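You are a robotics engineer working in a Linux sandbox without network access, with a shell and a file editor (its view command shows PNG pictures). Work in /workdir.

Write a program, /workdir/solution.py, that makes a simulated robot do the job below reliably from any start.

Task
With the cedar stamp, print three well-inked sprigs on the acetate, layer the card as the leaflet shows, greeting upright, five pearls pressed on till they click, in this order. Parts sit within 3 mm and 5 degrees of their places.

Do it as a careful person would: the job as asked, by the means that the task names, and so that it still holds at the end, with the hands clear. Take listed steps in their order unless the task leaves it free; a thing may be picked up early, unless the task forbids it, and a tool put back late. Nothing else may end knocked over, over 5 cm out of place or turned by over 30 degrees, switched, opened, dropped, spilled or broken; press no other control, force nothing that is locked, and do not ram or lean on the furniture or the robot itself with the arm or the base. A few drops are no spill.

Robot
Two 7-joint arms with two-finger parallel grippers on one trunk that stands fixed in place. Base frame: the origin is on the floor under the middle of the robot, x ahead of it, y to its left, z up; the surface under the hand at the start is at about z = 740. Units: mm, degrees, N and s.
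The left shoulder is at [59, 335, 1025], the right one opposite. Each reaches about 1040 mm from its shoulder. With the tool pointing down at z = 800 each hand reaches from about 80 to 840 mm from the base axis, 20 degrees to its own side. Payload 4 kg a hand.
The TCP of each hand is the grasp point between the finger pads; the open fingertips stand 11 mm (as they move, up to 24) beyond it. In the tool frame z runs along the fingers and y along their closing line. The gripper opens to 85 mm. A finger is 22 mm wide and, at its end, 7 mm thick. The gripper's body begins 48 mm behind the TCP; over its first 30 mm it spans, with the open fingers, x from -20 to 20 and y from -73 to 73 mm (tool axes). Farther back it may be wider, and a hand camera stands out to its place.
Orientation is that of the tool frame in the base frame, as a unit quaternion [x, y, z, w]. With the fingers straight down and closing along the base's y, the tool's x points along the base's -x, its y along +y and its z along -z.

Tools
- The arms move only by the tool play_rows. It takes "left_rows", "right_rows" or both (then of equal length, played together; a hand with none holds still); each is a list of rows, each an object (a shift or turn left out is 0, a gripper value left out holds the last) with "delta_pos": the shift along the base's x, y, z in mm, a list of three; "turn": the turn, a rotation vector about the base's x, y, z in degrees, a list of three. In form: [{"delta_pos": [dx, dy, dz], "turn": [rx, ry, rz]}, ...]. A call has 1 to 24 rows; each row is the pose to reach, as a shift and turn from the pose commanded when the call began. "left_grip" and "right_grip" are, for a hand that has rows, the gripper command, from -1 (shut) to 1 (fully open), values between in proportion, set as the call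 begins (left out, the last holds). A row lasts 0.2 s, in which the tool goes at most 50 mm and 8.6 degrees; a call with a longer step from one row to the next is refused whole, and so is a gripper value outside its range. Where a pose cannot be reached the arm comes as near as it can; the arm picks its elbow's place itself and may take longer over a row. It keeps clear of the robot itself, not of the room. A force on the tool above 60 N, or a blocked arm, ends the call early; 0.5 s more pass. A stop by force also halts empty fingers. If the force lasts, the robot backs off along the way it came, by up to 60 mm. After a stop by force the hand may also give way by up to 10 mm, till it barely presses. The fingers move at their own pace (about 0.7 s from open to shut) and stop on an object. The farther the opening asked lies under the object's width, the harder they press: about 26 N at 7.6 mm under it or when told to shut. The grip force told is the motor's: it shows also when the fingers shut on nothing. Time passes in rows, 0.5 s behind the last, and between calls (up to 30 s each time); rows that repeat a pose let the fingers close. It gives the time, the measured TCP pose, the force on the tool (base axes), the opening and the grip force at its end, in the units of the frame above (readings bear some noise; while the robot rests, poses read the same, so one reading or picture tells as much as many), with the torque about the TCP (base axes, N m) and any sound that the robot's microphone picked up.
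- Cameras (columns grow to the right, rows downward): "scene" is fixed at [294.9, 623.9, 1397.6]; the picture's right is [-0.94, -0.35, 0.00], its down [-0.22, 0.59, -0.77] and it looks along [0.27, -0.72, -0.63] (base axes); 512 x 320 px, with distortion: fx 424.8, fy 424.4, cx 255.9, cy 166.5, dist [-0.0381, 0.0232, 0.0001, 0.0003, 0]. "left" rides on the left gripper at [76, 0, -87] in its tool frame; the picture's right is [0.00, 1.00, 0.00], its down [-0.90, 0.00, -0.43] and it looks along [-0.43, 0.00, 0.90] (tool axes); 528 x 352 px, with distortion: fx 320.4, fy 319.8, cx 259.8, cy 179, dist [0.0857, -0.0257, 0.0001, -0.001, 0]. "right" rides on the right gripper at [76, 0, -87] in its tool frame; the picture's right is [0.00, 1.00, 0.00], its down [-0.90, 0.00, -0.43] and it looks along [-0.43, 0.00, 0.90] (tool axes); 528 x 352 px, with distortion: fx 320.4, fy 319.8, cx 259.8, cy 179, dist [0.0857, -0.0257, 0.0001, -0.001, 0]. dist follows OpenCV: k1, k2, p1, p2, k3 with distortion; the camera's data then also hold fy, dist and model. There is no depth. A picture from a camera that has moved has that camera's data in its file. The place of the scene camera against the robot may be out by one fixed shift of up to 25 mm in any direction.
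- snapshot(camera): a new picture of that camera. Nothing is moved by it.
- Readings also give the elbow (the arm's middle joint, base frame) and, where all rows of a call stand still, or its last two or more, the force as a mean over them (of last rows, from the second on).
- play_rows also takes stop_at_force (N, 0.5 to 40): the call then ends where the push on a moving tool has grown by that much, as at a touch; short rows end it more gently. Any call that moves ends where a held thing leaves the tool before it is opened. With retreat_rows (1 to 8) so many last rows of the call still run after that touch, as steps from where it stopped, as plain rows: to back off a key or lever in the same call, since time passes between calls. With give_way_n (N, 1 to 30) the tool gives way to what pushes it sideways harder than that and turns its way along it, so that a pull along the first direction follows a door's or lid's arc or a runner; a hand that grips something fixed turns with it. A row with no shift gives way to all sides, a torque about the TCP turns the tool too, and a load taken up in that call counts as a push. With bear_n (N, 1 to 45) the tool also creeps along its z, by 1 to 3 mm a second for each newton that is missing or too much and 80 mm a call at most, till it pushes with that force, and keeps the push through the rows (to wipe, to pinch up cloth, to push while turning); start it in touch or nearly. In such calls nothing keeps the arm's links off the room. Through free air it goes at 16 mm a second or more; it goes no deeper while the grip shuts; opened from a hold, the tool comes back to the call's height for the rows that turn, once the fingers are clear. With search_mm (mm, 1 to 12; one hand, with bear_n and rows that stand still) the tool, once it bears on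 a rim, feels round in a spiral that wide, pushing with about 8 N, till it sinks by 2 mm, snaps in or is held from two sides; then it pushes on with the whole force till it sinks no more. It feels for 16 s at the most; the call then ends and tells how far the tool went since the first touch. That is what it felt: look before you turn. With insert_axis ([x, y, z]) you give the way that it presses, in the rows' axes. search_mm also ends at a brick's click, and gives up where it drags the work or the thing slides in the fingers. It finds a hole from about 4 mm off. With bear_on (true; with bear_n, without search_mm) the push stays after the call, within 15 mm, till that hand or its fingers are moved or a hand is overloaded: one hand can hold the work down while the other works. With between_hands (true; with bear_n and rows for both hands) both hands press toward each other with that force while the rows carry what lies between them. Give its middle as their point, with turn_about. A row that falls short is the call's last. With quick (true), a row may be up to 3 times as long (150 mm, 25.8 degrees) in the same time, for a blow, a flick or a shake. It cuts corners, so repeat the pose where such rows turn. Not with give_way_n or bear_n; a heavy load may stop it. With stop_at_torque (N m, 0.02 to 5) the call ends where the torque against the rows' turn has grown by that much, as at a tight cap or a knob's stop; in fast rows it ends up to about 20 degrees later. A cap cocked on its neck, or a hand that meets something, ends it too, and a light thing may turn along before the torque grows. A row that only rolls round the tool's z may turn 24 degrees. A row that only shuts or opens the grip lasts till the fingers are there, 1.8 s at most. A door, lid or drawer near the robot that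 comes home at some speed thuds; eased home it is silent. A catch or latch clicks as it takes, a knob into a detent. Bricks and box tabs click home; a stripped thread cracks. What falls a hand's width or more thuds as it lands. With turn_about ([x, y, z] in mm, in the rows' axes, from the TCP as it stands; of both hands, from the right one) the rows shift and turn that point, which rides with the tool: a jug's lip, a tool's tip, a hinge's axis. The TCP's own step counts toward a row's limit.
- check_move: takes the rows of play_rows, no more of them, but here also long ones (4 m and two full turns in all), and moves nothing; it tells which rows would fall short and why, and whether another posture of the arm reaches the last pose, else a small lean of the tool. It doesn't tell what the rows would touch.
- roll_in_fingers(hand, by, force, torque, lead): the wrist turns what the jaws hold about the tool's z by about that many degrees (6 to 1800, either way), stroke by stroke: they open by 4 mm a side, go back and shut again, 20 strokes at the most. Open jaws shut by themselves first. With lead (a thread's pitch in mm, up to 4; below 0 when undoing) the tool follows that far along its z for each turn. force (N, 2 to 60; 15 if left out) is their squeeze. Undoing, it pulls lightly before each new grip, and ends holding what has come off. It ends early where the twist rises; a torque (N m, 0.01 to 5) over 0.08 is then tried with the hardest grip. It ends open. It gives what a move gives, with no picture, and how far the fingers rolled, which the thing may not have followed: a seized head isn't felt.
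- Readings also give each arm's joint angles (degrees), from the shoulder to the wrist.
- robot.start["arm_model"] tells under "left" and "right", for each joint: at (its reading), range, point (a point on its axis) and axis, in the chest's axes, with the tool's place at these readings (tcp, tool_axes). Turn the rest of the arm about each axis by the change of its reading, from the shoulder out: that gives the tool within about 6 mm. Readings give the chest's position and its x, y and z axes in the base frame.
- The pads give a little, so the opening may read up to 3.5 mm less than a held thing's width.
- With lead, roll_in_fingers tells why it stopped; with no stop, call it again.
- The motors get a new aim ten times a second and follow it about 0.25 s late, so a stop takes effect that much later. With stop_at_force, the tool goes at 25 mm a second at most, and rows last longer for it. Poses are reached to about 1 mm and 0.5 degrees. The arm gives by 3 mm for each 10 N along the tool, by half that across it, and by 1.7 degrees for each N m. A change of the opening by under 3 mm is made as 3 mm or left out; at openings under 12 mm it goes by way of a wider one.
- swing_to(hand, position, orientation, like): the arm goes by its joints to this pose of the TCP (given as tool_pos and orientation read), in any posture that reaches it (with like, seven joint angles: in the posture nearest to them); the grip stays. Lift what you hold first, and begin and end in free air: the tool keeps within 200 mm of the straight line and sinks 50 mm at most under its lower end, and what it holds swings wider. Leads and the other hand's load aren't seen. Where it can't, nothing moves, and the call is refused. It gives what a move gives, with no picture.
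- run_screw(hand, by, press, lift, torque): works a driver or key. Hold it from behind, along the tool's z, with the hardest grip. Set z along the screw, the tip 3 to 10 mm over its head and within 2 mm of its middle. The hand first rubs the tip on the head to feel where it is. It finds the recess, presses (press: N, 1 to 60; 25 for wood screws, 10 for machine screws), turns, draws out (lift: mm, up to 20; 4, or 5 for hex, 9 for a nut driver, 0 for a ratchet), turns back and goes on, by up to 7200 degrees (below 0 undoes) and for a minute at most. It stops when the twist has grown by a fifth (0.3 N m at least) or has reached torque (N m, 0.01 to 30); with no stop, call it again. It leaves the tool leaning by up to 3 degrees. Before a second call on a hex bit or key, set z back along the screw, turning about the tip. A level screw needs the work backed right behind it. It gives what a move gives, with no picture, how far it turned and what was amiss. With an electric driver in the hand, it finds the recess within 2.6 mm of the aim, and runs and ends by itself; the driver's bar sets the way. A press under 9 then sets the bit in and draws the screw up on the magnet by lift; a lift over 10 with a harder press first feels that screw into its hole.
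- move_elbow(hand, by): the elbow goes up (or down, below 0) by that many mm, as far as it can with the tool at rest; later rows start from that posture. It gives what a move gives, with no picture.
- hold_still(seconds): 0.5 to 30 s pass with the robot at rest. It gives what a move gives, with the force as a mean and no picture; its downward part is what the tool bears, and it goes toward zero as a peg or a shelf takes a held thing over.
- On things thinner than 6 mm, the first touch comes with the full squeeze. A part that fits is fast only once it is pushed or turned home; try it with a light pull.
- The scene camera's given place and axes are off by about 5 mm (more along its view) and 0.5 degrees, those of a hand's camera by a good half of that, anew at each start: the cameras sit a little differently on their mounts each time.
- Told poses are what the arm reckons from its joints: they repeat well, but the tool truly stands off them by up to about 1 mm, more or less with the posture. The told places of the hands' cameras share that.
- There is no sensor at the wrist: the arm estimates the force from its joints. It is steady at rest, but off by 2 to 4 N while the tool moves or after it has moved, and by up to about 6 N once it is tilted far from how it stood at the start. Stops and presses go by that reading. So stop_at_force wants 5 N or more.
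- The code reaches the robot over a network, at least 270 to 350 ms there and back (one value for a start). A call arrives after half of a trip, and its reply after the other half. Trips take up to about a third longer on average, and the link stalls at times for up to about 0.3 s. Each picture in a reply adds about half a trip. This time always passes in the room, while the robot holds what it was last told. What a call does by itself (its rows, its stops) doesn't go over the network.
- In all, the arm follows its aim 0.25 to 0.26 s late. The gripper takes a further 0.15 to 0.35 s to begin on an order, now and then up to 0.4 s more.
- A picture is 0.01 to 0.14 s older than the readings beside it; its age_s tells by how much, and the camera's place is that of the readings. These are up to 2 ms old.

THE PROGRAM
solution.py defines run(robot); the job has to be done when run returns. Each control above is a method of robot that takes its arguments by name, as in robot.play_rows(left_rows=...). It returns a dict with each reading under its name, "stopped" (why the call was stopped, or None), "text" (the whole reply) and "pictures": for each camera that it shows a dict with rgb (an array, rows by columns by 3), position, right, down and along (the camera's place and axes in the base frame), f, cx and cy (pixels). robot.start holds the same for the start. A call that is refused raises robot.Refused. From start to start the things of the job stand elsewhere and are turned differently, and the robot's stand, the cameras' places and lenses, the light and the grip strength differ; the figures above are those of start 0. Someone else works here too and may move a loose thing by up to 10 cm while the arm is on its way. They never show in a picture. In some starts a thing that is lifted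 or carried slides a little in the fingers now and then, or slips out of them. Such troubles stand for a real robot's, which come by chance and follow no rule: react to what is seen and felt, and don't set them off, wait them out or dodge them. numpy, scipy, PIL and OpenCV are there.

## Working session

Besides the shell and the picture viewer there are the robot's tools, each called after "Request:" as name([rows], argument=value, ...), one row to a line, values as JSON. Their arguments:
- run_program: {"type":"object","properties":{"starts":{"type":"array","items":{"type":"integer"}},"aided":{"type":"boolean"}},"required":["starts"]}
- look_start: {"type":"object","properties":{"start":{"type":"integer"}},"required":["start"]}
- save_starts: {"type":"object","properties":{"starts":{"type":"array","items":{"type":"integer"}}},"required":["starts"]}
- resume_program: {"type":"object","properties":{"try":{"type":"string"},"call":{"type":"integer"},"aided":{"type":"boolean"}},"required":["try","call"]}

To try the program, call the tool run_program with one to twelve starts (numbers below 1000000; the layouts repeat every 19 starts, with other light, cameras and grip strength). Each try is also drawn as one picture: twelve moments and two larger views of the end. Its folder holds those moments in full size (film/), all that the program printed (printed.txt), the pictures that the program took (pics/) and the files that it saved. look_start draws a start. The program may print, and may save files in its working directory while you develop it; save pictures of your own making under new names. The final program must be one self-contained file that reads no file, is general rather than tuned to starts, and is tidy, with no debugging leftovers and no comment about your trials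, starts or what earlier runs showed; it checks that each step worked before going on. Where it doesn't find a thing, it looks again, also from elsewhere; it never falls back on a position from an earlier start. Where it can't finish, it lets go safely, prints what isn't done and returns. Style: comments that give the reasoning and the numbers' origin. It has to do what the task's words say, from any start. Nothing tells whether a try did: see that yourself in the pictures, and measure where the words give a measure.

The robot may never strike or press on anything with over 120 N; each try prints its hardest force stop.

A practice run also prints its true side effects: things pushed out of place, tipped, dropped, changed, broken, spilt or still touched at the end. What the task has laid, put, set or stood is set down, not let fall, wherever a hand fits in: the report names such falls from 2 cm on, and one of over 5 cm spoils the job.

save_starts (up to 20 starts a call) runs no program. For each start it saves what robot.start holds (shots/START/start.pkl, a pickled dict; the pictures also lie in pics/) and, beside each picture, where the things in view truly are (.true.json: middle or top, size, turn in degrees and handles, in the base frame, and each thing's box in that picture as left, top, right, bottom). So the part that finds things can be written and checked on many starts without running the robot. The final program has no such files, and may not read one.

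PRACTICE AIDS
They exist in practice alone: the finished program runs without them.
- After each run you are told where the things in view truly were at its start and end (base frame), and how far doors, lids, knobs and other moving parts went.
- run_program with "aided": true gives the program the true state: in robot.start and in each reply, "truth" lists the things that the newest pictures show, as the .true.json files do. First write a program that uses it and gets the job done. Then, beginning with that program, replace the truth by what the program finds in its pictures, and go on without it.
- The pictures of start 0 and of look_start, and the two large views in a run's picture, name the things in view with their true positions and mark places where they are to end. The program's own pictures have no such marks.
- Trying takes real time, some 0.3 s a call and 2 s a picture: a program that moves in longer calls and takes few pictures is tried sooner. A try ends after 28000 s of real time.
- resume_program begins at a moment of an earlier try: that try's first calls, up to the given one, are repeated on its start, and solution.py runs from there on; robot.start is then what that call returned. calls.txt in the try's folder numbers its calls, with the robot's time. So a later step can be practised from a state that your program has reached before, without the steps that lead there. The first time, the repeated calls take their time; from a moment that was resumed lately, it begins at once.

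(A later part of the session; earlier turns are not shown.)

Request:
run_program(starts=[10,11], aided=true)

```text
start 10: the program ran to its end; ended at 180 s after 71 calls; force stops 0; side effects: none; picture: runs/025_start10/film.png
truly, at the start (base frame, mm): cedar stamp middle [670.0, 215.0, 758.0], turned -90.0 degrees; framed acetate window middle [540.0, 160.0, 750.0], turned -90.0 degrees; red ribbon band middle [660.0, -240.0, 757.0], turned -90.0 degrees; green spacer band middle [738.0, -240.0, 757.0], turned -90.0 degrees; gold card frame middle [540.0, -240.0, 757.0], turned -90.0 degrees; cream greeting band middle [495.0, -40.0, 757.0], turned -90.0 degrees; white holly band middle [742.0, -40.0, 761.0], turned -90.0 degrees; large red pearl middle [740.0, 90.0, 754.0], turned -90.0 degrees; large red pearl middle [675.0, 90.0, 754.0], turned -90.0 degrees; large red pearl middle [740.0, 148.0, 754.0], turned -90.0 degrees; large red pearl middle [675.0, 148.0, 754.0], turned -90.0 degrees; large red pearl middle [740.0, 206.0, 754.0], turned -90.0 degrees; green ink pad middle [565.0, 340.0, 748.0], turned -90.0 degrees; music paper card back middle [620.0, -40.0, 764.0], turned -90.0 degrees; card project board middle [620.0, -40.0, 755.0], turned -90.0 degrees; red napkin middle [564.0, -495.0, 757.0], its own corners [[629.0, -398.0, 745.0], [587.0, -464.0, 740.0], [487.0, -590.0, 741.0], [609.0, -483.0, 778.0]], 28% lying open
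truly, at the end (base frame, mm): cedar stamp middle [670.0, 214.0, 758.0], turned -89.0 degrees; framed acetate window middle [540.0, 160.0, 750.0], turned -90.0 degrees; red ribbon band middle [660.0, -240.0, 757.0], turned -90.0 degrees; green spacer band middle [738.0, -240.0, 757.0], turned -90.0 degrees; gold card frame middle [540.0, -240.0, 757.0], turned -90.0 degrees; cream greeting band middle [495.0, -40.0, 757.0], turned -90.0 degrees; white holly band middle [742.0, -40.0, 761.0], turned -90.0 degrees; large red pearl middle [740.0, 90.0, 754.0], turned -90.0 degrees; large red pearl middle [675.0, 90.0, 754.0], turned -90.0 degrees; large red pearl middle [740.0, 148.0, 754.0], turned -90.0 degrees; large red pearl middle [675.0, 148.0, 754.0], turned -90.0 degrees; large red pearl middle [740.0, 206.0, 754.0], turned -90.0 degrees; red napkin middle [564.0, -495.0, 757.0], its own corners [[629.0, -398.0, 745.0], [587.0, -464.0, 740.0], [487.0, -590.0, 741.0], [609.0, -483.0, 778.0]], 28% lying open; green ink pad middle [565.0, 340.0, 748.0], turned -90.0 degrees; folded cream t-shirt middle [773.0, -493.0, 771.0], turned -89.0 degrees; folded cream t-shirt middle [766.0, -488.0, 750.0], turned -91.0 degrees
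the stamp slipped out of the fingers
the left arm cannot get to [670. 215. 846.]; not done: the sprigs, the green band, the red band, the acetate window, the gold frame, the holly band, the greeting band, the pearls

start 11: the program ran to its end; ended at 258 s after 108 calls; force stops 0; side effects: none; picture: runs/025_start11/film.png
truly, at the start (base frame, mm): cedar stamp middle [670.0, 265.0, 758.0], turned -90.0 degrees; framed acetate window middle [540.0, 210.0, 750.0], turned -90.0 degrees; red ribbon band middle [660.0, -190.0, 757.0], turned -90.0 degrees; green spacer band middle [738.0, -190.0, 757.0], turned -90.0 degrees; gold card frame middle [540.0, -190.0, 757.0], turned -90.0 degrees; cream greeting band middle [495.0, 10.0, 757.0], turned -90.0 degrees; white holly band middle [742.0, 10.0, 761.0], turned -90.0 degrees; large red pearl middle [740.0, 140.0, 754.0], turned -90.0 degrees; large red pearl middle [675.0, 140.0, 754.0], turned -90.0 degrees; large red pearl middle [740.0, 198.0, 754.0], turned -90.0 degrees; large red pearl middle [675.0, 198.0, 754.0], turned -90.0 degrees; large red pearl middle [740.0, 256.0, 754.0], turned -90.0 degrees; green ink pad middle [565.0, 390.0, 748.0], turned -90.0 degrees; music paper card back middle [620.0, 10.0, 764.0], turned -90.0 degrees; card project board middle [620.0, 10.0, 755.0], turned -90.0 degrees; red napkin middle [564.0, -445.0, 757.0], its own corners [[629.0, -348.0, 745.0], [587.0, -414.0, 740.0], [487.0, -540.0, 741.0], [609.0, -433.0, 778.0]], 28% lying open
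truly, at the end (base frame, mm): cedar stamp middle [626.0, 363.0, 758.0], turned -59.0 degrees; framed acetate window middle [540.0, 210.0, 750.0], turned -90.0 degrees; red ribbon band middle [660.0, -190.0, 757.0], turned -90.0 degrees; green spacer band middle [738.0, -190.0, 757.0], turned -90.0 degrees; gold card frame middle [540.0, -190.0, 757.0], turned -90.0 degrees; cream greeting band middle [495.0, 10.0, 757.0], turned -90.0 degrees; white holly band middle [742.0, 10.0, 761.0], turned -90.0 degrees; large red pearl middle [740.0, 140.0, 754.0], turned -90.0 degrees; large red pearl middle [675.0, 140.0, 754.0], turned -90.0 degrees; large red pearl middle [740.0, 198.0, 754.0], turned -90.0 degrees; large red pearl middle [675.0, 198.0, 754.0], turned -90.0 degrees; large red pearl middle [740.0, 256.0, 754.0], turned -90.0 degrees; red napkin middle [564.0, -445.0, 757.0], its own corners [[629.0, -348.0, 745.0], [587.0, -414.0, 740.0], [487.0, -540.0, 741.0], [609.0, -433.0, 778.0]], 28% lying open; green ink pad middle [565.0, 390.0, 748.0], turned -90.0 degrees; folded cream t-shirt middle [773.0, -443.0, 771.0], turned -89.0 degrees; folded cream t-shirt middle [766.0, -438.0, 750.0], turned -91.0 degrees
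the stamp slipped out of the fingers
the stamp is nowhere to be seen; not done: the sprigs, the green band, the red band, the acetate window, the gold frame, the holly band, the greeting band, the pearls
```

```bash
cd /workdir && ls && cat build.sh && wc -l src/*.py && cat src/a.py src/b.py
```

```text
build.sh
dev
pics
runs
shots
solution.py
src
src_v020
start0
summ.py
#!/bin/sh
cd /workdir; cat src/[a-g].py > solution.py
[ "$1" = dev ] && cat dev/hook.py >> solution.py
python -c "import ast;ast.parse(open('solution.py').read())" && wc -l solution.py
  118 src/a.py
  113 src/b.py
  471 src/c.py
  157 src/d.py
  593 src/e.py
 1452 total
"""Window card: stamp three sprigs, stack the layers on the pegs, press five pearls on.

Everything is found with the hand cameras. A colour template gives a thing's rough
place, and its known outline, fitted to the picture's edges, gives its pose. The holes
leave under 1 mm of play round the pegs, so a held layer and the card are measured in
one picture, where most errors of camera and arm cancel.

Units are mm, degrees and N. A pose is a 4 x 4 matrix in the base frame. A thing's own
frame has its origin in the middle of its top face, x towards the card's upper edge,
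y to the card's left and z up. A hand's frame is the tool's, turned so that z points up
as well: the fingers close along y, and the camera looks towards +x.
"""
import functools
import itertools
from dataclasses import dataclass, replace

import cv2
import numpy as np
from scipy.ndimage import gaussian_filter1d, median_filter
from scipy.spatial import cKDTree
from scipy.spatial.transform import Rotation

inv = np.linalg.inv
norm = np.linalg.norm


class Trouble(Exception):
    """A step could not be done; the text says why."""


class Dropped(Trouble):
    """What the hand held is gone."""


# ---------------------------------------------------------------- poses

def pose(x=0.0, y=0.0, z=0.0, yaw=0.0, pitch=0.0, roll=0.0):
    matrix = np.eye(4)
    matrix[:3, :3] = Rotation.from_euler("ZYX", [yaw, pitch, roll], degrees=True).as_matrix()
    matrix[:3, 3] = x, y, z
    return matrix


def from_vector(vector):
    """The pose for a shift and a rotation vector."""
    matrix = np.eye(4)
    matrix[:3, :3] = cv2.Rodrigues(np.radians(np.asarray(vector[3:6], float)))[0]
    matrix[:3, 3] = vector[:3]
    return matrix


def to_vector(matrix):
    return np.r_[matrix[:3, 3], Rotation.from_matrix(matrix[:3, :3]).as_rotvec(degrees=True)]


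def carry(frame, points):
    """Points given in a frame, in that frame's parent."""
    return np.asarray(points, float) @ frame[:3, :3].T + frame[:3, 3]


def shifted(frame, x=0.0, y=0.0, z=0.0):
    """A pose moved along the base's axes."""
    return pose(x, y, z) @ frame


def wrap(angle):
    return (angle + 180) % 360 - 180


def yaw_of(frame):
    return np.degrees(np.arctan2(frame[1, 0], frame[0, 0]))


def tilt_of(frame):
    return np.degrees(np.arccos(np.clip(frame[2, 2], -1, 1)))


def levelled(frame, z=None):
    return pose(frame[0, 3], frame[1, 3], frame[2, 3] if z is None else z, yaw_of(frame))


def gap(first, second):
    """How far two poses are apart: (mm, degrees)."""
    vector = to_vector(inv(first) @ second)
    return norm(vector[:3]), norm(vector[3:])


def grid(half_x, half_y, step, z=0.0):
    """Points of a plane, as rows along x and columns along y, centred on the origin."""
    xs, ys = (np.arange(-int(half / step), int(half / step) + 1) * step for half in (half_x, half_y))
    x, y = np.meshgrid(xs, ys, indexing="ij")
    return np.dstack([x, y, np.full(x.shape, z)])


def in_box(points, x, y, half_x, half_y):
    return (abs(points[..., 0] - x) <= half_x) & (abs(points[..., 1] - y) <= half_y)


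def least_squares(misfit, prior, start, noise, rounds=4):
    """Gauss-Newton. Misfits well beyond the noise lose their weight; priors never do.

    The errors along an outline are far from independent, so however many samples there
    are, they count as 30.
    """
    def both(x):
        return np.r_[misfit(x) / noise, prior(x)]

    x = np.array(start, float)
    count = len(misfit(x))
    for _ in range(rounds):
        errors = both(x)
        slopes = np.array([both(x + 0.02 * axis) - errors for axis in np.eye(len(x))]).T / 0.02
        weights = np.ones(len(errors))
        weights[:count] = min(1, 30 / max(count, 1)) / (1 + (errors[:count] / 2) ** 2) ** 2
        weighted = slopes.T * weights
        x -= np.linalg.solve(weighted @ slopes, weighted @ errors)
    return x


# ---------------------------------------------------------------- pictures

def tip_length(opening):
    """How far the fingertips stand beyond the TCP; they swing back as they open."""
    return np.interp(opening, [0, 20, 30, 42.5, 60, 85.3], [23.9, 24, 23.5, 22.2, 18.7, 10.8])


class Camera:
    """A hand camera: how it really sits on its hand, and how it sees the board's wood."""

    def __init__(self, data, hand):
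        self.on_hand = inv(hand) @ self.told_pose(data)
        self.offset = np.zeros(3)  # from its told places to the arm's readings, in the base frame
        self.error = np.zeros(6)   # from its told pose to the true one
        self.wood = None
        self.notes = None  # the card's printed notes as this camera sees them

    @staticmethod
    def told_pose(data):
        frame = pose(*data["position"])
        axes = np.array([data["right"], data["down"], data["along"]]).T
        frame[:3, :3] = Rotation.from_matrix(axes).as_matrix()
        return frame

    def learn_offset(self, pictures):
        """Told places lie up to 2 mm off the arm's readings, and moves go by those. With the
        hand turned several ways, that offset can be told from the camera's place on the hand."""
        terms = np.vstack([np.hstack([picture.hand[:3, :3], -np.eye(3, 2)]) for picture in pictures])
        told = np.concatenate([picture.told[:3, 3] - picture.tcp for picture in pictures])
        self.on_hand[:3, 3], self.offset[:2] = np.split(np.linalg.lstsq(terms, told, rcond=None)[0], [3])

    def learn_wood(self, pictures):
        """The commonest warm colour is the board. Colours taken against it hold in any light."""
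        logs = np.concatenate([picture.logs[picture.clear > 0] for picture in pictures])
        warm = logs[(logs[:, 0] > logs[:, 1]) & (logs[:, 1] > logs[:, 2] + 0.05) & (logs[:, 1] > 4)]
        if len(warm) < 1000:
            raise Trouble("the board is not in view")
        hues = -np.diff(warm, axis=1)
        counts, *bins = np.histogram2d(*hues.T, bins=40, range=[[0, 0.8], [0, 0.8]])
        peak = np.unravel_index(cv2.GaussianBlur(counts, (0, 0), 1.5).argmax(), counts.shape)
        near = norm(hues - [edges[k] + 0.01 for edges, k in zip(bins, peak)], axis=1) < 0.06
        self.wood = np.median(warm[near], axis=0)


class Picture:
    """One picture, looked up by points in space. The hand's own fingers count as unseen."""

    def __init__(self, data, camera, tcp, opening):
        self.camera = camera
        self.told, self.tcp = camera.told_pose(data), tcp
        self.focal = np.array([data["f"], data.get("fy", data["f"])])
        self.centre = np.array([data["cx"], data["cy"]])
        self.lens = data.get("dist", np.zeros(5))
        self.rgb = cv2.GaussianBlur(data["rgb"].astype(np.float32), (0, 0), 0.6)
        self.logs = np.log(self.rgb + 4)
        self.clear = np.zeros(self.rgb.shape[:2], np.uint8)
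        self.clear[2:-2, 2:-2] = 1
        self.hide_fingers(opening)

    @property
    def hand(self):
        """The hand's pose. The camera's told pose is steadier than the arm's own reading."""
        return shifted(self.told, *self.camera.offset) @ inv(self.camera.on_hand)

    @property
    def eye(self):
        return self.hand @ self.camera.on_hand @ from_vector(self.camera.error)

    def project(self, points, eye=None):
        eye = self.eye if eye is None else eye
        x, y, depth = np.moveaxis((np.asarray(points, float) - eye[:3, 3]) @ eye[:3, :3], -1, 0)
        x, y = x / np.maximum(depth, 1), y / np.maximum(depth, 1)
        k1, k2, p1, p2, k3 = self.lens
        r = np.minimum(x * x + y * y, 2)  # the lens polynomial folds back outside the picture
        bulge = 1 + r * (k1 + r * (k2 + r * k3))
        return np.stack([x * bulge + 2 * p1 * x * y + p2 * (r + 2 * x * x),
                         y * bulge + 2 * p2 * x * y + p1 * (r + 2 * y * y)], -1) * self.focal + self.centre

    def hide(self, corners):
        """Counts all that lies behind a convex body as unseen."""
        cv2.fillConvexPoly(self.clear, cv2.convexHull(np.round(self.project(corners)).astype(np.int32)), 0)

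    def hide_fingers(self, opening):
        inner, tip = opening / 2 - 0.5, tip_length(opening)
        # Cross-sections (half width, y from, y to, depth) of finger and link, with 1 mm to spare.
        finger = [(10, inner, inner + 9, tip + 1), (12, inner, inner + 9, tip - 3),
                  (9, inner, inner + 16, tip - 5), (12, inner, inner + 15, tip - 39)]
        link = [(13, inner + 3, inner + 24, tip - 41), (19, 8 + inner / 4, 52 + inner / 2, -52)]
        for side, sections in itertools.product((-1, 1), (finger, link)):
            self.hide(carry(self.hand, [(x, side * y, -depth) for half, *ys, depth in sections
                                        for x in (-half, half) for y in ys]))

    def at_height(self, frame, z):
        """A pose slid along its line of sight to another height."""
        ray = frame[:3, 3] - self.eye[:3, 3]
        return shifted(frame, *(ray * (z - frame[2, 3]) / ray[2]))

    def at(self, image, pixels):
        """An image of this picture's size, read at any array of pixel positions."""
        rows = np.clip(pixels, -50, 5000).astype(np.float32).reshape(pixels.shape[0], -1, 2)
        values = cv2.remap(image, rows, None, cv2.INTER_LINEAR)
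        return values.reshape(pixels.shape[:-1] + image.shape[2:])

    def colours(self, points):
        """(lightness, red over green, green over blue) as logarithms against the wood, and
        whether each point is in view."""
        return self.colours_at(self.project(points))

    def colours_at(self, pixels):
        logs = self.at(self.logs, pixels) - self.camera.wood
        return np.concatenate([logs.mean(-1, keepdims=True), -np.diff(logs)], -1), self.at(self.clear, pixels) > 0
```

```bash
cd /workdir && cat src/c.py
```

```text
# ---------------------------------------------------------------- the things

# Sizes were measured in calibrated pictures, heights by touch.
BOARD_THICK, RAIL_HIGH, CARD_THICK = 6, 9, 5
PEGS = [(x, y) for x in (-56, 56) for y in (56, -56)]
PEG_RADIUS, HOLE_RADIUS = 3.0, 3.75
SHOULDER, PIN_TOP = 23, 31  # above the card: there a peg narrows to a pin, and the pin ends
PEARL_RADIUS, PEARL_HIGH = 8, 16
# The sprig's pairs of twigs: root on the stem, reach to the side, rise towards the tip.
SPRIG_TWIGS = [(-10.4, 10.8, 7.2), (-5.8, 11.7, 9.2), (-0.9, 9.6, 9.8), (3.7, 6.5, 8.7), (7.4, 3.0, 7.2)]

# Colours as ranges of (lightness, red over green, green over blue) against the wood.
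GOLD = (-2, 2), (-0.2, 0.4), (0.3, 3)
RED = (-2, 1), (0.28, 3), (-1, 0.3)
GREEN = (-1.4, 0.2), (-1.5, -0.3), (-0.06, 0.6)
WHITE = (-0.15, 2), (-0.22, 0.0), (-0.5, -0.07)
PAPER = (-0.5, 0.4), (-0.16, -0.035), (-0.01, 0.18)
DARK = (-4, -0.6), (-0.7, 0.1), (-0.6, 0.6)
UP = np.array([0.0, 0.0, 1.0])


def likeness(colours, ranges):
    """1 inside the ranges, 0 outside, with a soft border."""
    low, high = np.array(ranges).T
    return np.clip(0.5 + np.minimum(colours - low, high - colours) / [0.2, 0.05, 0.06], 0, 1).prod(-1)


# An outline is an array of samples, each (point, direction out of the material, tangent).

def box_outline(half_x, half_y, outward=1):
    samples = []
    for normal, far, half in (((1, 0, 0), half_x, half_y), ((0, 1, 0), half_y, half_x),
                              ((-1, 0, 0), half_x, half_y), ((0, -1, 0), half_y, half_x)):
        normal, tangent = np.array(normal), np.cross(UP, normal)
        for along in np.linspace(2 - half, half - 2, int(min(half, 20 + half / 4))):
            samples.append((far * normal + along * tangent, outward * normal, tangent))
    return np.array(samples, float)


def arc_outline(centre, radius, first, second, span, count, outward=1):
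    """A circle's arc in the plane of two unit vectors, up to span degrees each side of the first."""
    angles = np.radians(np.linspace(-span, span, count))[:, None]
    radial = np.cos(angles) * first + np.sin(angles) * second
    tangent = np.cos(angles) * second - np.sin(angles) * first
    return np.stack([centre + radius * radial, outward * radial, tangent], 1)


def post_outline(foot, radius, height, eye):
    """Both flanks and the foot of an upright cylinder, as an eye sees them."""
    toward = (eye - foot) * [1, 1, 0] + 1e-6
    toward /= norm(toward)
    side = np.cross(UP, toward)
    left, right = ([(foot + sign * radius * side + z * UP, sign * side, UP)
                    for z in np.linspace(1, height - 1, 8)] for sign in (1, -1))
    arc = arc_outline(foot, radius, toward if eye[2] > foot[2] else -toward, side, 80, 14)
    arc[:, 1] -= UP
    return np.concatenate([right[::-1], arc, left])


@dataclass(frozen=True)
class Slab:
    """A flat thing with a rectangular top."""
    name: str
    half_x: float
    half_y: float
    thick: float
    colour: tuple
    period: int           # the turn after which it looks the same
    holes: tuple = ()
    window: float = 0     # half the width of a frame's opening
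    squash: float = 0     # how much narrower it gets in the fingers
    marks: tuple = ()     # patches (x, y, half x, half y, colour channel, least step from the plain face)

    @property
    def rim_colour(self):
        return self.colour

    @property
    def width(self):
        """What the fingers span: the narrow way across, or one rim of a frame."""
        return self.half_x - self.window if self.window else 2 * min(self.half_x, self.half_y)

    def face(self, points, margin=0.0):
        inside = in_box(points, 0, 0, self.half_x + margin, self.half_y + margin)
        return inside & ~in_box(points, 0, 0, self.window - margin, self.window - margin) if self.window else inside

    def outline(self, eye):
        pieces = [box_outline(self.half_x, self.half_y)]
        if self.window:
            pieces.append(box_outline(self.window, self.window, -1))
        pieces += [arc_outline((x, y, 0), HOLE_RADIUS, *np.eye(3)[:2], 171, 20, -1) for x, y in self.holes]
        return np.concatenate(pieces)


class Card(Slab):
    """The card back. Its paper hardly differs from the wood, so its pegs are its outline."""

    rim_colour = GOLD

    def outline(self, eye):
        # Blur lifts a dark peg's foot: by parallax the paper lies 0.3 mm under it.
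        return np.concatenate([post_outline(np.array([x, y, 0.3]), PEG_RADIUS, SHOULDER - 2, eye)
                               for x, y in PEGS])


class Pearl(Slab):
    """A cylinder under a half sphere. Its flanks mirror the board and look a little thin."""

    def face(self, points, margin=0.0):
        return norm(points[..., :2], axis=-1) <= PEARL_RADIUS + margin

    def outline(self, eye):
        middle = -PEARL_RADIUS * UP
        ray = (middle - eye) / norm(middle - eye)
        crown = UP - ray[2] * ray + 1e-6
        crown /= norm(crown)
        return np.concatenate([post_outline(-PEARL_HIGH * UP, PEARL_RADIUS - 0.2, PEARL_HIGH - PEARL_RADIUS, eye),
                               arc_outline(middle, PEARL_RADIUS, crown, np.cross(ray, crown), 85, 18)])


def holes_at(x):
    return (x, 56), (x, -56)


CARD = Card("card back", 67.5, 67.5, CARD_THICK, PAPER, 90)
GREEN_BAND = Slab("green band", 15, 67.5, 5, GREEN, 360, holes_at(3.5))
RED_BAND = Slab("red band", 21, 67.5, 5, RED, 360, holes_at(-9.5))
WINDOW = Slab("acetate window", 67.5, 67.5, 9, WHITE, 90, tuple(PEGS), 47.25)
GOLD_FRAME = Slab("gold frame", 67.5, 67.5, 4, GOLD, 90, tuple(PEGS), 47.25)
HOLLY = Slab("holly band", 11.5, 67.5, 4, WHITE, 180, holes_at(0), squash=0.7,
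             marks=((0, 25, 3, 8, 1, -0.15), (0, -25, 3, 8, 1, -0.15)))  # two green leaves
GREETING = Slab("greeting band", 11.5, 67.5, 4, WHITE, 360, holes_at(0),
                marks=((-1, 47, 2, 1, 0, -0.2), (-2, 0, 4, 37, 1, 0.04)))  # dark tree on the left, red words
STAMP = Slab("stamp", 20, 18, 23.7, (), 360)
PAD = Slab("ink pad", 34, 48, 5, DARK, 180)  # the tin, which is its outline; the felt stands on that
PEARL = Pearl("pearl", PEARL_RADIUS, PEARL_RADIUS, PEARL_HIGH, RED, 1)
# A toppled pearl, dome towards -x, in a level frame on top of the middle of its flank.
ON_ITS_SIDE = pose(-3, 0, -PEARL_RADIUS, pitch=-90) @ pose(z=PEARL_RADIUS)


@dataclass(eq=False)
class Thing:
    shape: Slab
    frame: np.ndarray     # where it was last seen
    known: bool = False
    fallen: bool = False  # it may lean, or lie on top of something
    home: np.ndarray = None  # where it was first taken from

    @property
    def toppled(self):
        return tilt_of(self.frame) > 60

    @property
    def footing(self):
        """Its pose, but for a toppled pearl the level frame on its flank."""
        return self.frame @ inv(ON_ITS_SIDE) if self.toppled else self.frame


# ---------------------------------------------------------------- fitting

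def crest(before, at, after):
    """Where a parabola through three samples peaks, from the middle one."""
    return np.clip((after - before) / (2 * (2 * at - before - after) + 1e-9), -0.5, 0.5)


def find_edges(picture, frame, shape, reach):
    """Where the picture has edges within reach mm of a shape's outline.

    Returns the outline's points, their edge pixels, the edges' normals, and how many
    samples were in view. Of several edges, the one with the thing's own colour just
    inside it wins, which tells a top face's rim from its side's foot and its shadow.
    """
    outline = shape.outline(carry(inv(frame), picture.eye[:3, 3]))
    points, outward, tangent = carry(frame, outline[:, 0]), *np.moveaxis(outline[:, 1:] @ frame[:3, :3].T, 1, 0)
    pixels, inner = picture.project(points), picture.project(points - 2 * outward)
    normals = (picture.project(points + 0.1 * tangent) - pixels)[:, ::-1] * [1, -1]
    normals *= (np.sign((normals * (pixels - inner)).sum(1)) / (norm(normals, axis=1) + 1e-9))[:, None]
    width = max(2.0, reach * picture.focal[0] / norm(frame[:3, 3] - picture.eye[:3, 3]))
    steps = np.arange(-int(2 * width) - 6, int(2 * width) + 7) / 2
    tracks = pixels[:, None] + steps[:, None] * normals[:, None]
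    clear = picture.at(picture.clear, tracks) > 0
    seen = clear[:, abs(steps) <= 2].all(1)
    if seen.sum() < 10:
        return outline[:0, 0], pixels[:0], normals[:0], 0
    tracks, clear, normals = tracks[seen], clear[seen], normals[seen]
    behind = np.roll(picture.colours_at(tracks)[0], 5, axis=1)
    if reach > 2 and shape.rim_colour:
        alike = likeness(behind, shape.rim_colour)
    else:  # close to the truth, the thing's colour can be read on the spot
        own = median_filter(picture.colours_at(inner[seen])[0], (11, 1), mode="nearest")
        alike = np.exp(-0.5 * (((behind - own[:, None]) / [0.35, 0.15, 0.15]) ** 2).sum(2))
    rgb = picture.at(picture.rgb, tracks)
    slope = norm(gaussian_filter1d(rgb, 1.2, 1, order=1), axis=2) / (rgb.mean((1, 2))[:, None] + 30)
    peak = (slope >= np.roll(slope, 1, 1)) & (slope > np.roll(slope, -1, 1)) & (slope > 0.012)  # over the grain
    score = peak * clear * (abs(steps) <= width) * np.sqrt(slope) * np.exp(-0.5 * (steps / width) ** 2) * (0.03 + alike)
    rows, best = np.arange(len(score)), score.argmax(1).clip(1, len(steps) - 2)
    between = crest(*(slope[rows, best + k] for k in (-1, 0, 1))) / 2
    found = score[rows, best] > 0
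    hits = tracks[rows, best] + between[:, None] * normals
    return outline[seen, 0][found], hits[found], normals[found], int(seen.sum())


def edge_misfit(picture, frame, edges, eye=None):
    points, hits, normals, _ = edges
    return ((picture.project(carry(frame, points), eye) - hits) * normals).sum(1)


@dataclass
class Fit:
    frame: np.ndarray
    match: float  # share of the features in view that lie where the pose says
    seen: float   # share of the features that is in view


def fit_outline(pictures, shape, guess, spread, reaches=(5, 3, 1.5, 1), pivot=np.eye(4)):
    """The pose near a guess at which a shape's outline lies on the pictures' edges.

    spread is how far the guess may be out, along and about the axes of a pivot on the thing.
    Blur makes a bright thing look a little too wide, and so too near; that width is a seventh
    unknown (pixels).
    """
    before, after = guess @ pivot, inv(pivot)

    def frame(x):
        return before @ from_vector(x) @ after

    def misfit(x):
        return np.concatenate([edge_misfit(p, frame(x), found) for p, found in zip(pictures, edges)]) + x[6]

    x = np.zeros(7)
    for reach in reaches:
        edges = [find_edges(picture, frame(x), shape, reach) for picture in pictures]
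        seen = sum(found[3] for found in edges)
        if not seen:
            return Fit(guess, 0.0, 0.0)
        x = least_squares(misfit, lambda x: x / [*spread, 0.3], x, 0.5 * reach)
    match = (abs(misfit(x)) < 0.9 * reaches[-1]).sum() / seen
    return Fit(frame(x), match, seen / len(pictures) / len(shape.outline(UP)))


def calibrate(pictures, fits, height):
    """Finds a camera's mounting error from fits of the pegs seen from several sides.

    Returns the card's fit, with the match of the worst view. The card's height is given,
    as the views cannot tell it from the camera's.
    """
    camera, card = pictures[0].camera, levelled(fits[0].frame, height)
    edges = [find_edges(picture, fit.frame, CARD, 1) for picture, fit in zip(pictures, fits)]
    spread = [4, 4, 4, 0.6, 0.6, 0.6, 9, 9, 9]  # twice the mounts' told scatter; the card is free

    def misfits(x):
        frame = card @ pose(x[6], x[7], 0, x[8])
        return [edge_misfit(p, frame, found, p.hand @ camera.on_hand @ from_vector(x[:6])) for p, found in zip(pictures, edges)]

    camera.learn_offset(pictures)
    x = np.r_[camera.error, 0, 0, 0]
    for noise in (20, 3, 0.5):
        x = least_squares(lambda x: np.concatenate(misfits(x)), lambda x: x / spread, x, noise)
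    camera.error = x[:6]
    match = min((abs(errors) < 1.5).sum() / max(found[3], 1) for errors, found in zip(misfits(x), edges))
    return Fit(card @ pose(x[6], x[7], 0, x[8]), match, 1.0)


# ---------------------------------------------------------------- searching

def sprig(points, width):
    """The sprig, tip towards +x, drawn with lines of that width: 1 on a line, 0 off it."""
    t = np.linspace(0, 1, 60)[:, None]
    lines = [np.hstack([31.5 * t - 16.2, 0 * t])]
    lines += [np.hstack([root + rise * t ** 1.5, reach * t]) for root, reach, rise in SPRIG_TWIGS]
    folded = np.stack([points[..., 0], abs(points[..., 1])], -1)
    return np.exp(-0.5 * (cKDTree(np.vstack(lines)).query(folded)[0] / width) ** 2).astype(np.float32)


def detail(image, seen, fine, coarse):
    """What is left of an image between two blurs (pixels): lines without light and shade."""
    seen = seen.astype(np.float32)
    fine, coarse = (cv2.GaussianBlur(image * seen, (0, 0), s) / (cv2.GaussianBlur(seen, (0, 0), s) + 1e-3)
                    for s in (fine, coarse))
    return (fine - coarse) * seen


class Pattern:
    """A drawing on a thing's top. Small patches of it are found in a picture one by one,
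    so that it may be partly hidden."""

    STEP = 0.35  # about a pixel of a close picture

    def __init__(self, points, image, patch):
        self.points, self.image, self.half = points, image, int(patch / 2 / self.STEP)
        inner = np.zeros(image.shape, np.uint8)
        inner[self.half:-self.half, self.half:-self.half] = 1
        corners = cv2.goodFeaturesToTrack(image, 150, 0.03, self.half * 0.7, mask=inner, blockSize=self.half)
        self.spots = [] if corners is None else corners[:, 0, ::-1].astype(int)

    @classmethod
    def learn(cls, pictures, frames, half_x, half_y, patch):
        points = grid(half_x, half_y, cls.STEP)
        views = [cls.lines(picture, carry(frame, points)) for picture, frame in zip(pictures, frames)]
        return cls(points, np.mean([lines for lines, _ in views], 0), patch)

    @staticmethod
    def lines(picture, points):
        colours, seen = picture.colours(points)
        return detail(colours[..., 0], seen, 0.7, 6), seen

    def find_patches(self, picture, frame, reach):
        """The drawing's points, the pixels where they were found, and how many were in view."""
        slack = int(reach / self.STEP) + 1
        half_x, half_y = self.points[-1, -1, :2] + (slack + 0.5) * self.STEP
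        view, seen = self.lines(picture, carry(frame, grid(half_x, half_y, self.STEP)))
        points, moves, count = [], [], 0
        for i, j in self.spots:
            top, left, size = i - self.half, j - self.half, 2 * self.half + 1
            area = np.s_[top:top + size + 2 * slack, left:left + size + 2 * slack]
            if seen[area].mean() < 0.9:
                continue
            count += 1
            scores = cv2.matchTemplate(view[area], self.image[top:top + size, left:left + size], cv2.TM_CCOEFF_NORMED)
            a, b = np.unravel_index(scores.argmax(), scores.shape)
            if scores[a, b] > 0.55 and 0 < a < 2 * slack and 0 < b < 2 * slack:
                points.append(self.points[i, j])
                moves.append((a - slack + crest(*scores[a - 1:a + 2, b]), b - slack + crest(*scores[a, b - 1:b + 2]), 0))
        points, moves = np.reshape(points, (-1, 3)), np.reshape(moves, (-1, 3))
        return points, picture.project(carry(frame, points + moves * self.STEP)), count

    def fit(self, pictures, guess, spread, reaches=(3, 1.2)):
        def misfit(x):
            return np.concatenate([(picture.project(carry(guess @ from_vector(x), points)) - hits).ravel()
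                                   for picture, (points, hits, _) in zip(pictures, found)])

        x = np.zeros(6)
        for reach in reaches:
            found = [self.find_patches(picture, guess @ from_vector(x), reach) for picture in pictures]
            if sum(len(points) for points, _, _ in found) < 5:
                return Fit(guess, 0.0, 0.0)
            for noise in (reach, 0.3):
                x = least_squares(misfit, lambda x: x / spread, x, noise)
        good = (norm(misfit(x).reshape(-1, 2), axis=1) < 1).sum()
        return Fit(guess @ from_vector(x), good / sum(count for _, _, count in found), good / len(pictures) / len(self.spots))


@functools.cache
def drawn_sprig():
    points = grid(18, 15, Pattern.STEP)
    return Pattern(points, detail(-sprig(points, 0.6), np.ones(points.shape[:2]), 0.7, 6), 11)


@functools.cache
def templates(shape):
    """(grid step, [(yaw, template)]) for a shape at every turn that looks different."""
    if shape is STAMP:
        points = grid(22, 22, 1)
        drawings = [(yaw, -sprig(carry(pose(yaw=-yaw), points), 0.9)) for yaw in range(0, 360, 6)]
        return 1, [(yaw, detail(drawn, np.ones_like(drawn), 0.3, 2.5)) for yaw, drawn in drawings]
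    step = 1 if shape is PEARL else 2
    radius = np.hypot(shape.half_x, shape.half_y) + 10
    turned = []
    for yaw in range(0, min(shape.period, 180), 3):
        points = carry(pose(yaw=-yaw), grid(radius, radius, step))
        face, ring = shape.face(points), shape.face(points, 9) & ~shape.face(points, 4)
        turned.append((yaw, (face / face.sum() - ring / ring.sum()).astype(np.float32)))
    return step, turned


def candidates(picture, shape, around, span, count):
    """Rough poses, best first, within span mm of a pose and at its height.

    A place scores where the shape's face has its colour and the ring round it has not.
    The stamp is as pale as the board, so it is told by the sprig drawn on its top.
    """
    step, turned = templates(shape)
    margin = len(turned[0][1]) // 2
    points = grid(span + margin * step, span + margin * step, step) + around[:3, 3]
    colours, seen = picture.colours(points)
    if not seen.any():
        return []
    box = tuple(slice(max(ks.min() - margin, 0), ks.max() + margin + 1) for ks in np.nonzero(seen))
    points, colours, seen = points[box], colours[box], seen[box]
    if min(seen.shape) <= 2 * margin:
        return []
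    if shape is STAMP:  # the noise keeps blank places from matching by chance
        evidence = detail(colours[..., 0], seen, 0.6, 2.5) + np.random.default_rng(0).normal(0, 0.01, seen.shape)
        method = cv2.TM_CCOEFF_NORMED
    else:
        evidence, method = np.where(seen, likeness(colours, shape.colour), 0.2), cv2.TM_CCORR
    scores = np.array([cv2.matchTemplate(evidence.astype(np.float32), t, method) for _, t in turned])
    best, yaws, found = scores.max(0), scores.argmax(0), []
    while len(found) < count and best.max() > 0.3:
        i, j = np.unravel_index(best.argmax(), best.shape)
        found.append((float(best[i, j]), pose(*points[i + margin, j + margin], turned[yaws[i, j]][0])))
        cv2.circle(best, (int(j), int(i)), int(max(min(shape.half_x, 25) + 6, shape.half_y / 2) / step), 0, -1)
    return found


def marks_shown(picture, shape, frame):
    """Whether a band bears its own decoration, the right way round."""
    def patch(x, y, half_x, half_y):
        colours, seen = picture.colours(carry(frame @ pose(x, y), grid(half_x, half_y, 0.5)))
        return colours[seen] if seen.mean() > 0.5 else np.full((1, 3), np.nan)

    for x, y, half_x, half_y, channel, least in shape.marks:
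        plain = np.median(np.vstack([patch(side, y, 0.5, half_y + 4) for side in (-9, 9)]), 0)
        if not (patch(x, y, half_x, half_y).mean(0) - plain)[channel] / least >= 1:
            return False
    return True


def colour_share(picture, shape, points):
    colours, shown = picture.colours(points)
    return likeness(colours[shown], shape.colour).sum() / max(shown.sum(), 1)


def refine(pictures, shape, guess, seen=0.6, fallen=False):
    """The fit of a resting thing near a guess, or None if the pictures do not bear it out."""
    picture, least = pictures[-1], 0.72
    if shape is STAMP:
        spread = [4, 4, 5, 8, 8, 6] if fallen else [4, 4, 0.5, 0.2, 0.2, 6]
        fit = drawn_sprig().fit(pictures, guess, spread, (2.2, 1.2))
        return fit if fit.seen > 0.45 else None
    if shape is PEARL and tilt_of(guess) > 60:
        # It may as well be wedged at any angle, so little more is asked than a red lump of its size.
        fit, least = fit_outline(pictures, shape, guess, [5, 5, 3, 0.1, 0.1, 20], (4, 2.5, 1.5, 1), inv(ON_ITS_SIDE)), 0.3
        if colour_share(picture, shape, carry(fit.frame @ inv(ON_ITS_SIDE), grid(4, 5, 1, -PEARL_RADIUS))) < 0.6:
            return None
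    elif shape is PEARL:  # too small to show its height, and round
        fit = fit_outline(pictures, shape, guess, [5, 5, 2 if fallen else 0.3, 0.1, 0.1, 0.1], (4, 2.5, 1.5, 1))
    elif shape is PAD:  # black on black: its edges do not show its height
        fit = fit_outline(pictures, shape, guess, [8, 8, 0.5, 0.3, 0.3, 5], (5, 3, 2))
        fit.match *= colour_share(picture, shape, carry(fit.frame, grid(shape.half_x - 3, shape.half_y - 3, 3)))
    else:
        fit = fit_outline(pictures, shape, guess, [8, 8, 10, 8, 8, 5] if fallen else [8, 8, 6, 3, 3, 5])
    return fit if fit.match > least and fit.seen > seen and marks_shown(picture, shape, fit.frame) else None


def guesses(picture, shape, rough, floor, fallen):
    """Yields the poses in which a thing may lie at a place in a picture, the likeliest first."""
    if shape is PEARL:  # the place is that of its middle
        upright = shifted(picture.at_height(rough, floor + PEARL_RADIUS), z=PEARL_RADIUS)
        yield upright
        for yaw in range(0, 360, 30) if fallen else ():
            yield upright @ pose(yaw=yaw) @ pose(2) @ ON_ITS_SIDE
        return
    turns = (0, 180) if shape.period == 360 and shape.holes else (0,)
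    leans = [(0, 0), (0, 14), (0, -14), (14, 0), (-14, 0)] if fallen else [(0, 0)]
    for (pitch, roll), lift, turn in itertools.product(leans, (0, 12, 24) if fallen else (0,), turns):
        top = floor + lift + shape.thick + (RAIL_HIGH / 2 if shape.holes else 0)
        yield picture.at_height(rough, top) @ pose(0, 0, 0, turn, pitch, roll)


def recognise(picture, thing, span, floor, seen=0.6):
    """Yields the fits of a thing within span mm of its last pose, best first.

    floor(x, y) is the height of what lies under a place. Of the turns that look alike,
    a fit has the one nearest to the last pose's.
    """
    shape = thing.shape
    height = floor(*thing.frame[:2, 3]) + (PEARL_RADIUS if shape is PEARL else shape.thick + 3)
    for _, rough in candidates(picture, shape, levelled(thing.frame, height), span, 8):
        fits = []
        for guess in guesses(picture, shape, rough, floor(*rough[:2, 3]), thing.fallen):
            fits += filter(None, [refine([picture], shape, guess, seen, thing.fallen)])
            if fits and fits[-1].match > 0.95 and shape is not PEARL:
                break
        if fits:
            fit = max(fits, key=lambda fit: fit.match)
            if tilt_of(fit.frame) < 60:
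                turns = round(wrap(yaw_of(thing.footing) - yaw_of(fit.frame)) / shape.period)
                fit.frame = fit.frame @ pose(yaw=turns * shape.period)
            yield fit
```

```bash
cd /workdir && cat src/d.py
```

```text
# ---------------------------------------------------------------- arms

FLIP = pose(pitch=180)  # from a hand's frame to the tool's, and back
TOUCH = 6               # N; the force reading is off by up to 4 N while the arm moves
REACH = 722             # shoulder to wrist; upper arm and forearm make 735 mm
TWISTS = 15, 325        # the last joint's range of 350 degrees, less what the elbow's posture takes
LEANS = -30, 55         # about the closing line; further, the camera or the wrist nears the table


class Arm:
    def __init__(self, robot, name):
        self.robot, self.name, self.side = robot, name, 1 if name == "left" else -1
        model = robot.start["arm_model"][name]
        self.shoulder = np.add(robot.start["chest position"], model["point"][1])
        self.hand_length = norm(np.subtract(model["tcp"], model["point"][5]))
        self.held = None   # the thing in the fingers
        self.hold = None   # its pose in the hand's frame
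        self.heard = ""
        self.read(robot.start)
        self.camera = Camera(robot.start["pictures"][name], self.pose)

    def read(self, reply):
        tool = pose(*reply[self.name + "_tool_pos"])
        tool[:3, :3] = Rotation.from_quat(reply[self.name + "_orientation"]).as_matrix()
        self.pose = tool @ FLIP
        self.opening = reply[self.name + "_grip_width"]
        self.squeeze = reply[self.name + "_finger_force"]
        self.heard += str(reply.get("heard") or "")

    def look(self):
        data = self.robot.snapshot(camera=self.name)["pictures"][self.name]
        return Picture(data, self.camera, self.pose[:3, 3], self.opening)

    def posture(self, frames):
        """For hand poses: how far the wrist is from the shoulder, its bearing from there,
        and how far the last joint is wound up."""
        wrist = frames[..., :3, 3] + self.hand_length * frames[..., :3, 2] - self.shoulder
        bearing = np.degrees(np.arctan2(wrist[..., 1], wrist[..., 0]))
        yaw = np.degrees(np.arctan2(frames[..., 1, 0], frames[..., 0, 0]))
        return norm(wrist, axis=-1), bearing, (self.side * (yaw - bearing) + 10) % 360 - 10

    def strain(self, frames):
        """A cost for hand poses: 0 well within the arm's range, infinite outside it."""
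        reach, _, twist = self.posture(frames)
        slack = np.minimum(twist - TWISTS[0], TWISTS[1] - twist)
        cost = np.maximum(reach - 690, 0) / 20 + np.maximum(25 - slack, 0) / 25
        lean = np.degrees(np.arcsin(-frames[..., 2, 0]))
        return np.where((reach <= REACH) & (slack >= 0) & (LEANS[0] <= lean) & (lean <= LEANS[1]), cost, np.inf)

    def coordinates(self, frame):
        """Place, lean about the base's x and y, and yaw. On a straight line between two sets of
        these the wrist goes straight as well, and the last joint never passes its stop."""
        _, bearing, twist = self.posture(frame)
        axis = np.cross(UP, frame[:3, 2])
        lean = np.r_[frame[:3, 3], axis / (norm(axis) + 1e-12) * tilt_of(frame)]
        wound = bearing + self.side * twist
        return np.r_[lean[:5], wound + wrap(yaw_of(inv(from_vector(lean)) @ frame) - wound)]

    def play(self, frames, opening=None, guard=None):
        """Goes through poses, one a row. Returns whether it got to the last without a touch."""
        rows = [{"delta_pos": (frame[:3, 3] - self.pose[:3, 3]).tolist(),
                 "turn": to_vector(frame @ inv(self.pose))[3:].tolist()} for frame in frames]
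        order = {self.name + "_rows": rows}
        if opening is not None:
            order[self.name + "_grip"] = float(np.clip(opening / 42.5 - 1, -1, 1))
        if guard:
            order["stop_at_force"] = guard
        return self.run(order)

    def run(self, order):
        reply = self.robot.play_rows(**order)
        self.read(reply)
        if self.held and (self.opening < 4 or self.squeeze < 3):
            thing, self.held = self.held, None
            thing.frame, thing.known, thing.fallen = self.pose @ self.hold, False, True
            raise Dropped(f"the {thing.shape.name} slipped out of the fingers")
        return not reply["stopped"]

    def move(self, target, pace=35, opening=None, guard=None):
        """Goes straight to a pose, pace mm a row. Returns False if it met something or fell short."""
        while True:
            start = self.coordinates(self.pose)
            way = self.coordinates(target) - start
            count = int(np.ceil(max(norm(way[:3]) / pace, norm(way[3:]) / 7.5, 1)))
            rows = min(count, 22)  # keeps a call's turn under 180 degrees
            stations = start + np.outer(np.arange(1, rows + 1) / count, way)
            frames = [from_vector([*station[:5], 0]) @ pose(yaw=station[5]) for station in stations]
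            if not self.play(frames, opening, guard) or gap(self.pose, frames[-1])[0] > 12:
                return False
            if rows == count:
                return True

    def travel(self, target, height, opening=None):
        """Up to a height of the TCP, across, and down."""
        over_here = shifted(self.pose, z=max(height - self.pose[2, 3], 0))
        over_there = shifted(target, z=max(height - target[2, 3], 0))
        stations = [over_here] * bool(height - self.pose[2, 3] > 2) + [over_there] + [target] * bool(height - target[2, 3] > 2)
        for station in stations:
            if not self.move(station, opening=opening if station is not over_here else None):
                raise Trouble(f"the {self.name} arm cannot get to {np.round(station[:3, 3])}")

    def rise(self, by, pace=15):
        """Goes up, as far as it can. Under load the arm has given way, and falls short by that at first."""
        target = shifted(self.pose, z=by)
        self.move(target, pace)
        if target[2, 3] - self.pose[2, 3] > 3:
            self.move(target, pace)

    def lower(self, target, pace=1.0, guard=TOUCH):
        """A slow, guarded move. The stop comes 0.25 s late, so 1 mm a row adds about 4 N."""
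        return self.move(target, pace, guard=guard)

    def settle(self, target, points=((0, 0, 0),), tolerance=0.45):
        """Corrects until points of the hand's frame are over their places at a target pose.

        The joints stick and then jump by up to 1 mm, so a small error is ordered only in part.
        """
        for _ in range(6):
            error = carry(target, points) - carry(self.pose, points)
            if norm(error[:, :2], axis=1).max() < tolerance and abs(error[:, 2]).max() < 1.2:
                return
            step = to_vector(inv(self.pose) @ target)
            self.move(self.pose @ from_vector(step * (0.6 if abs(error).max() < 1.5 else 1)), 15)

    def grip(self, opening):
        self.play([self.pose], opening)

    def take(self, width, share):
        """Grips with a share of the full strength. The squeeze sets in 1 mm under a thing's
        width, and is full 9 mm further."""
        self.grip(width - 1 - 9 * share if share < 1 else 0)
        return -2 < self.opening - width < 4 and self.squeeze > 3

    def let_go(self, clearance=9):
        thing, self.held = self.held, None
        thing.frame = self.pose @ self.hold
        self.grip(max(self.opening, thing.shape.width) + clearance)

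    def bear(self, force, seconds):
        self.run({self.name + "_rows": [{}] * int(seconds / 0.2), "bear_n": force})

    def rest_pose(self):
        return pose(450, self.side * 410, 1000, self.side * 90)

    def unfold(self):
        """Takes the elbow-up posture for which the ranges above hold."""
        target = shifted(self.rest_pose(), 30, -self.side * 80, 20) @ FLIP
        self.read(self.robot.swing_to(hand=self.name, position=target[:3, 3].tolist(), like=[0, 20, 0, 85, 0, 75, 90],
                                      orientation=Rotation.from_matrix(target[:3, :3]).as_quat().tolist()))

    def park(self):
        if self.side * self.pose[1, 3] < 300 or self.pose[2, 3] < 950:
            if self.pose[2, 3] < 840:
                self.move(shifted(self.pose, z=845 - self.pose[2, 3]))
            self.move(self.rest_pose(), 45)
```

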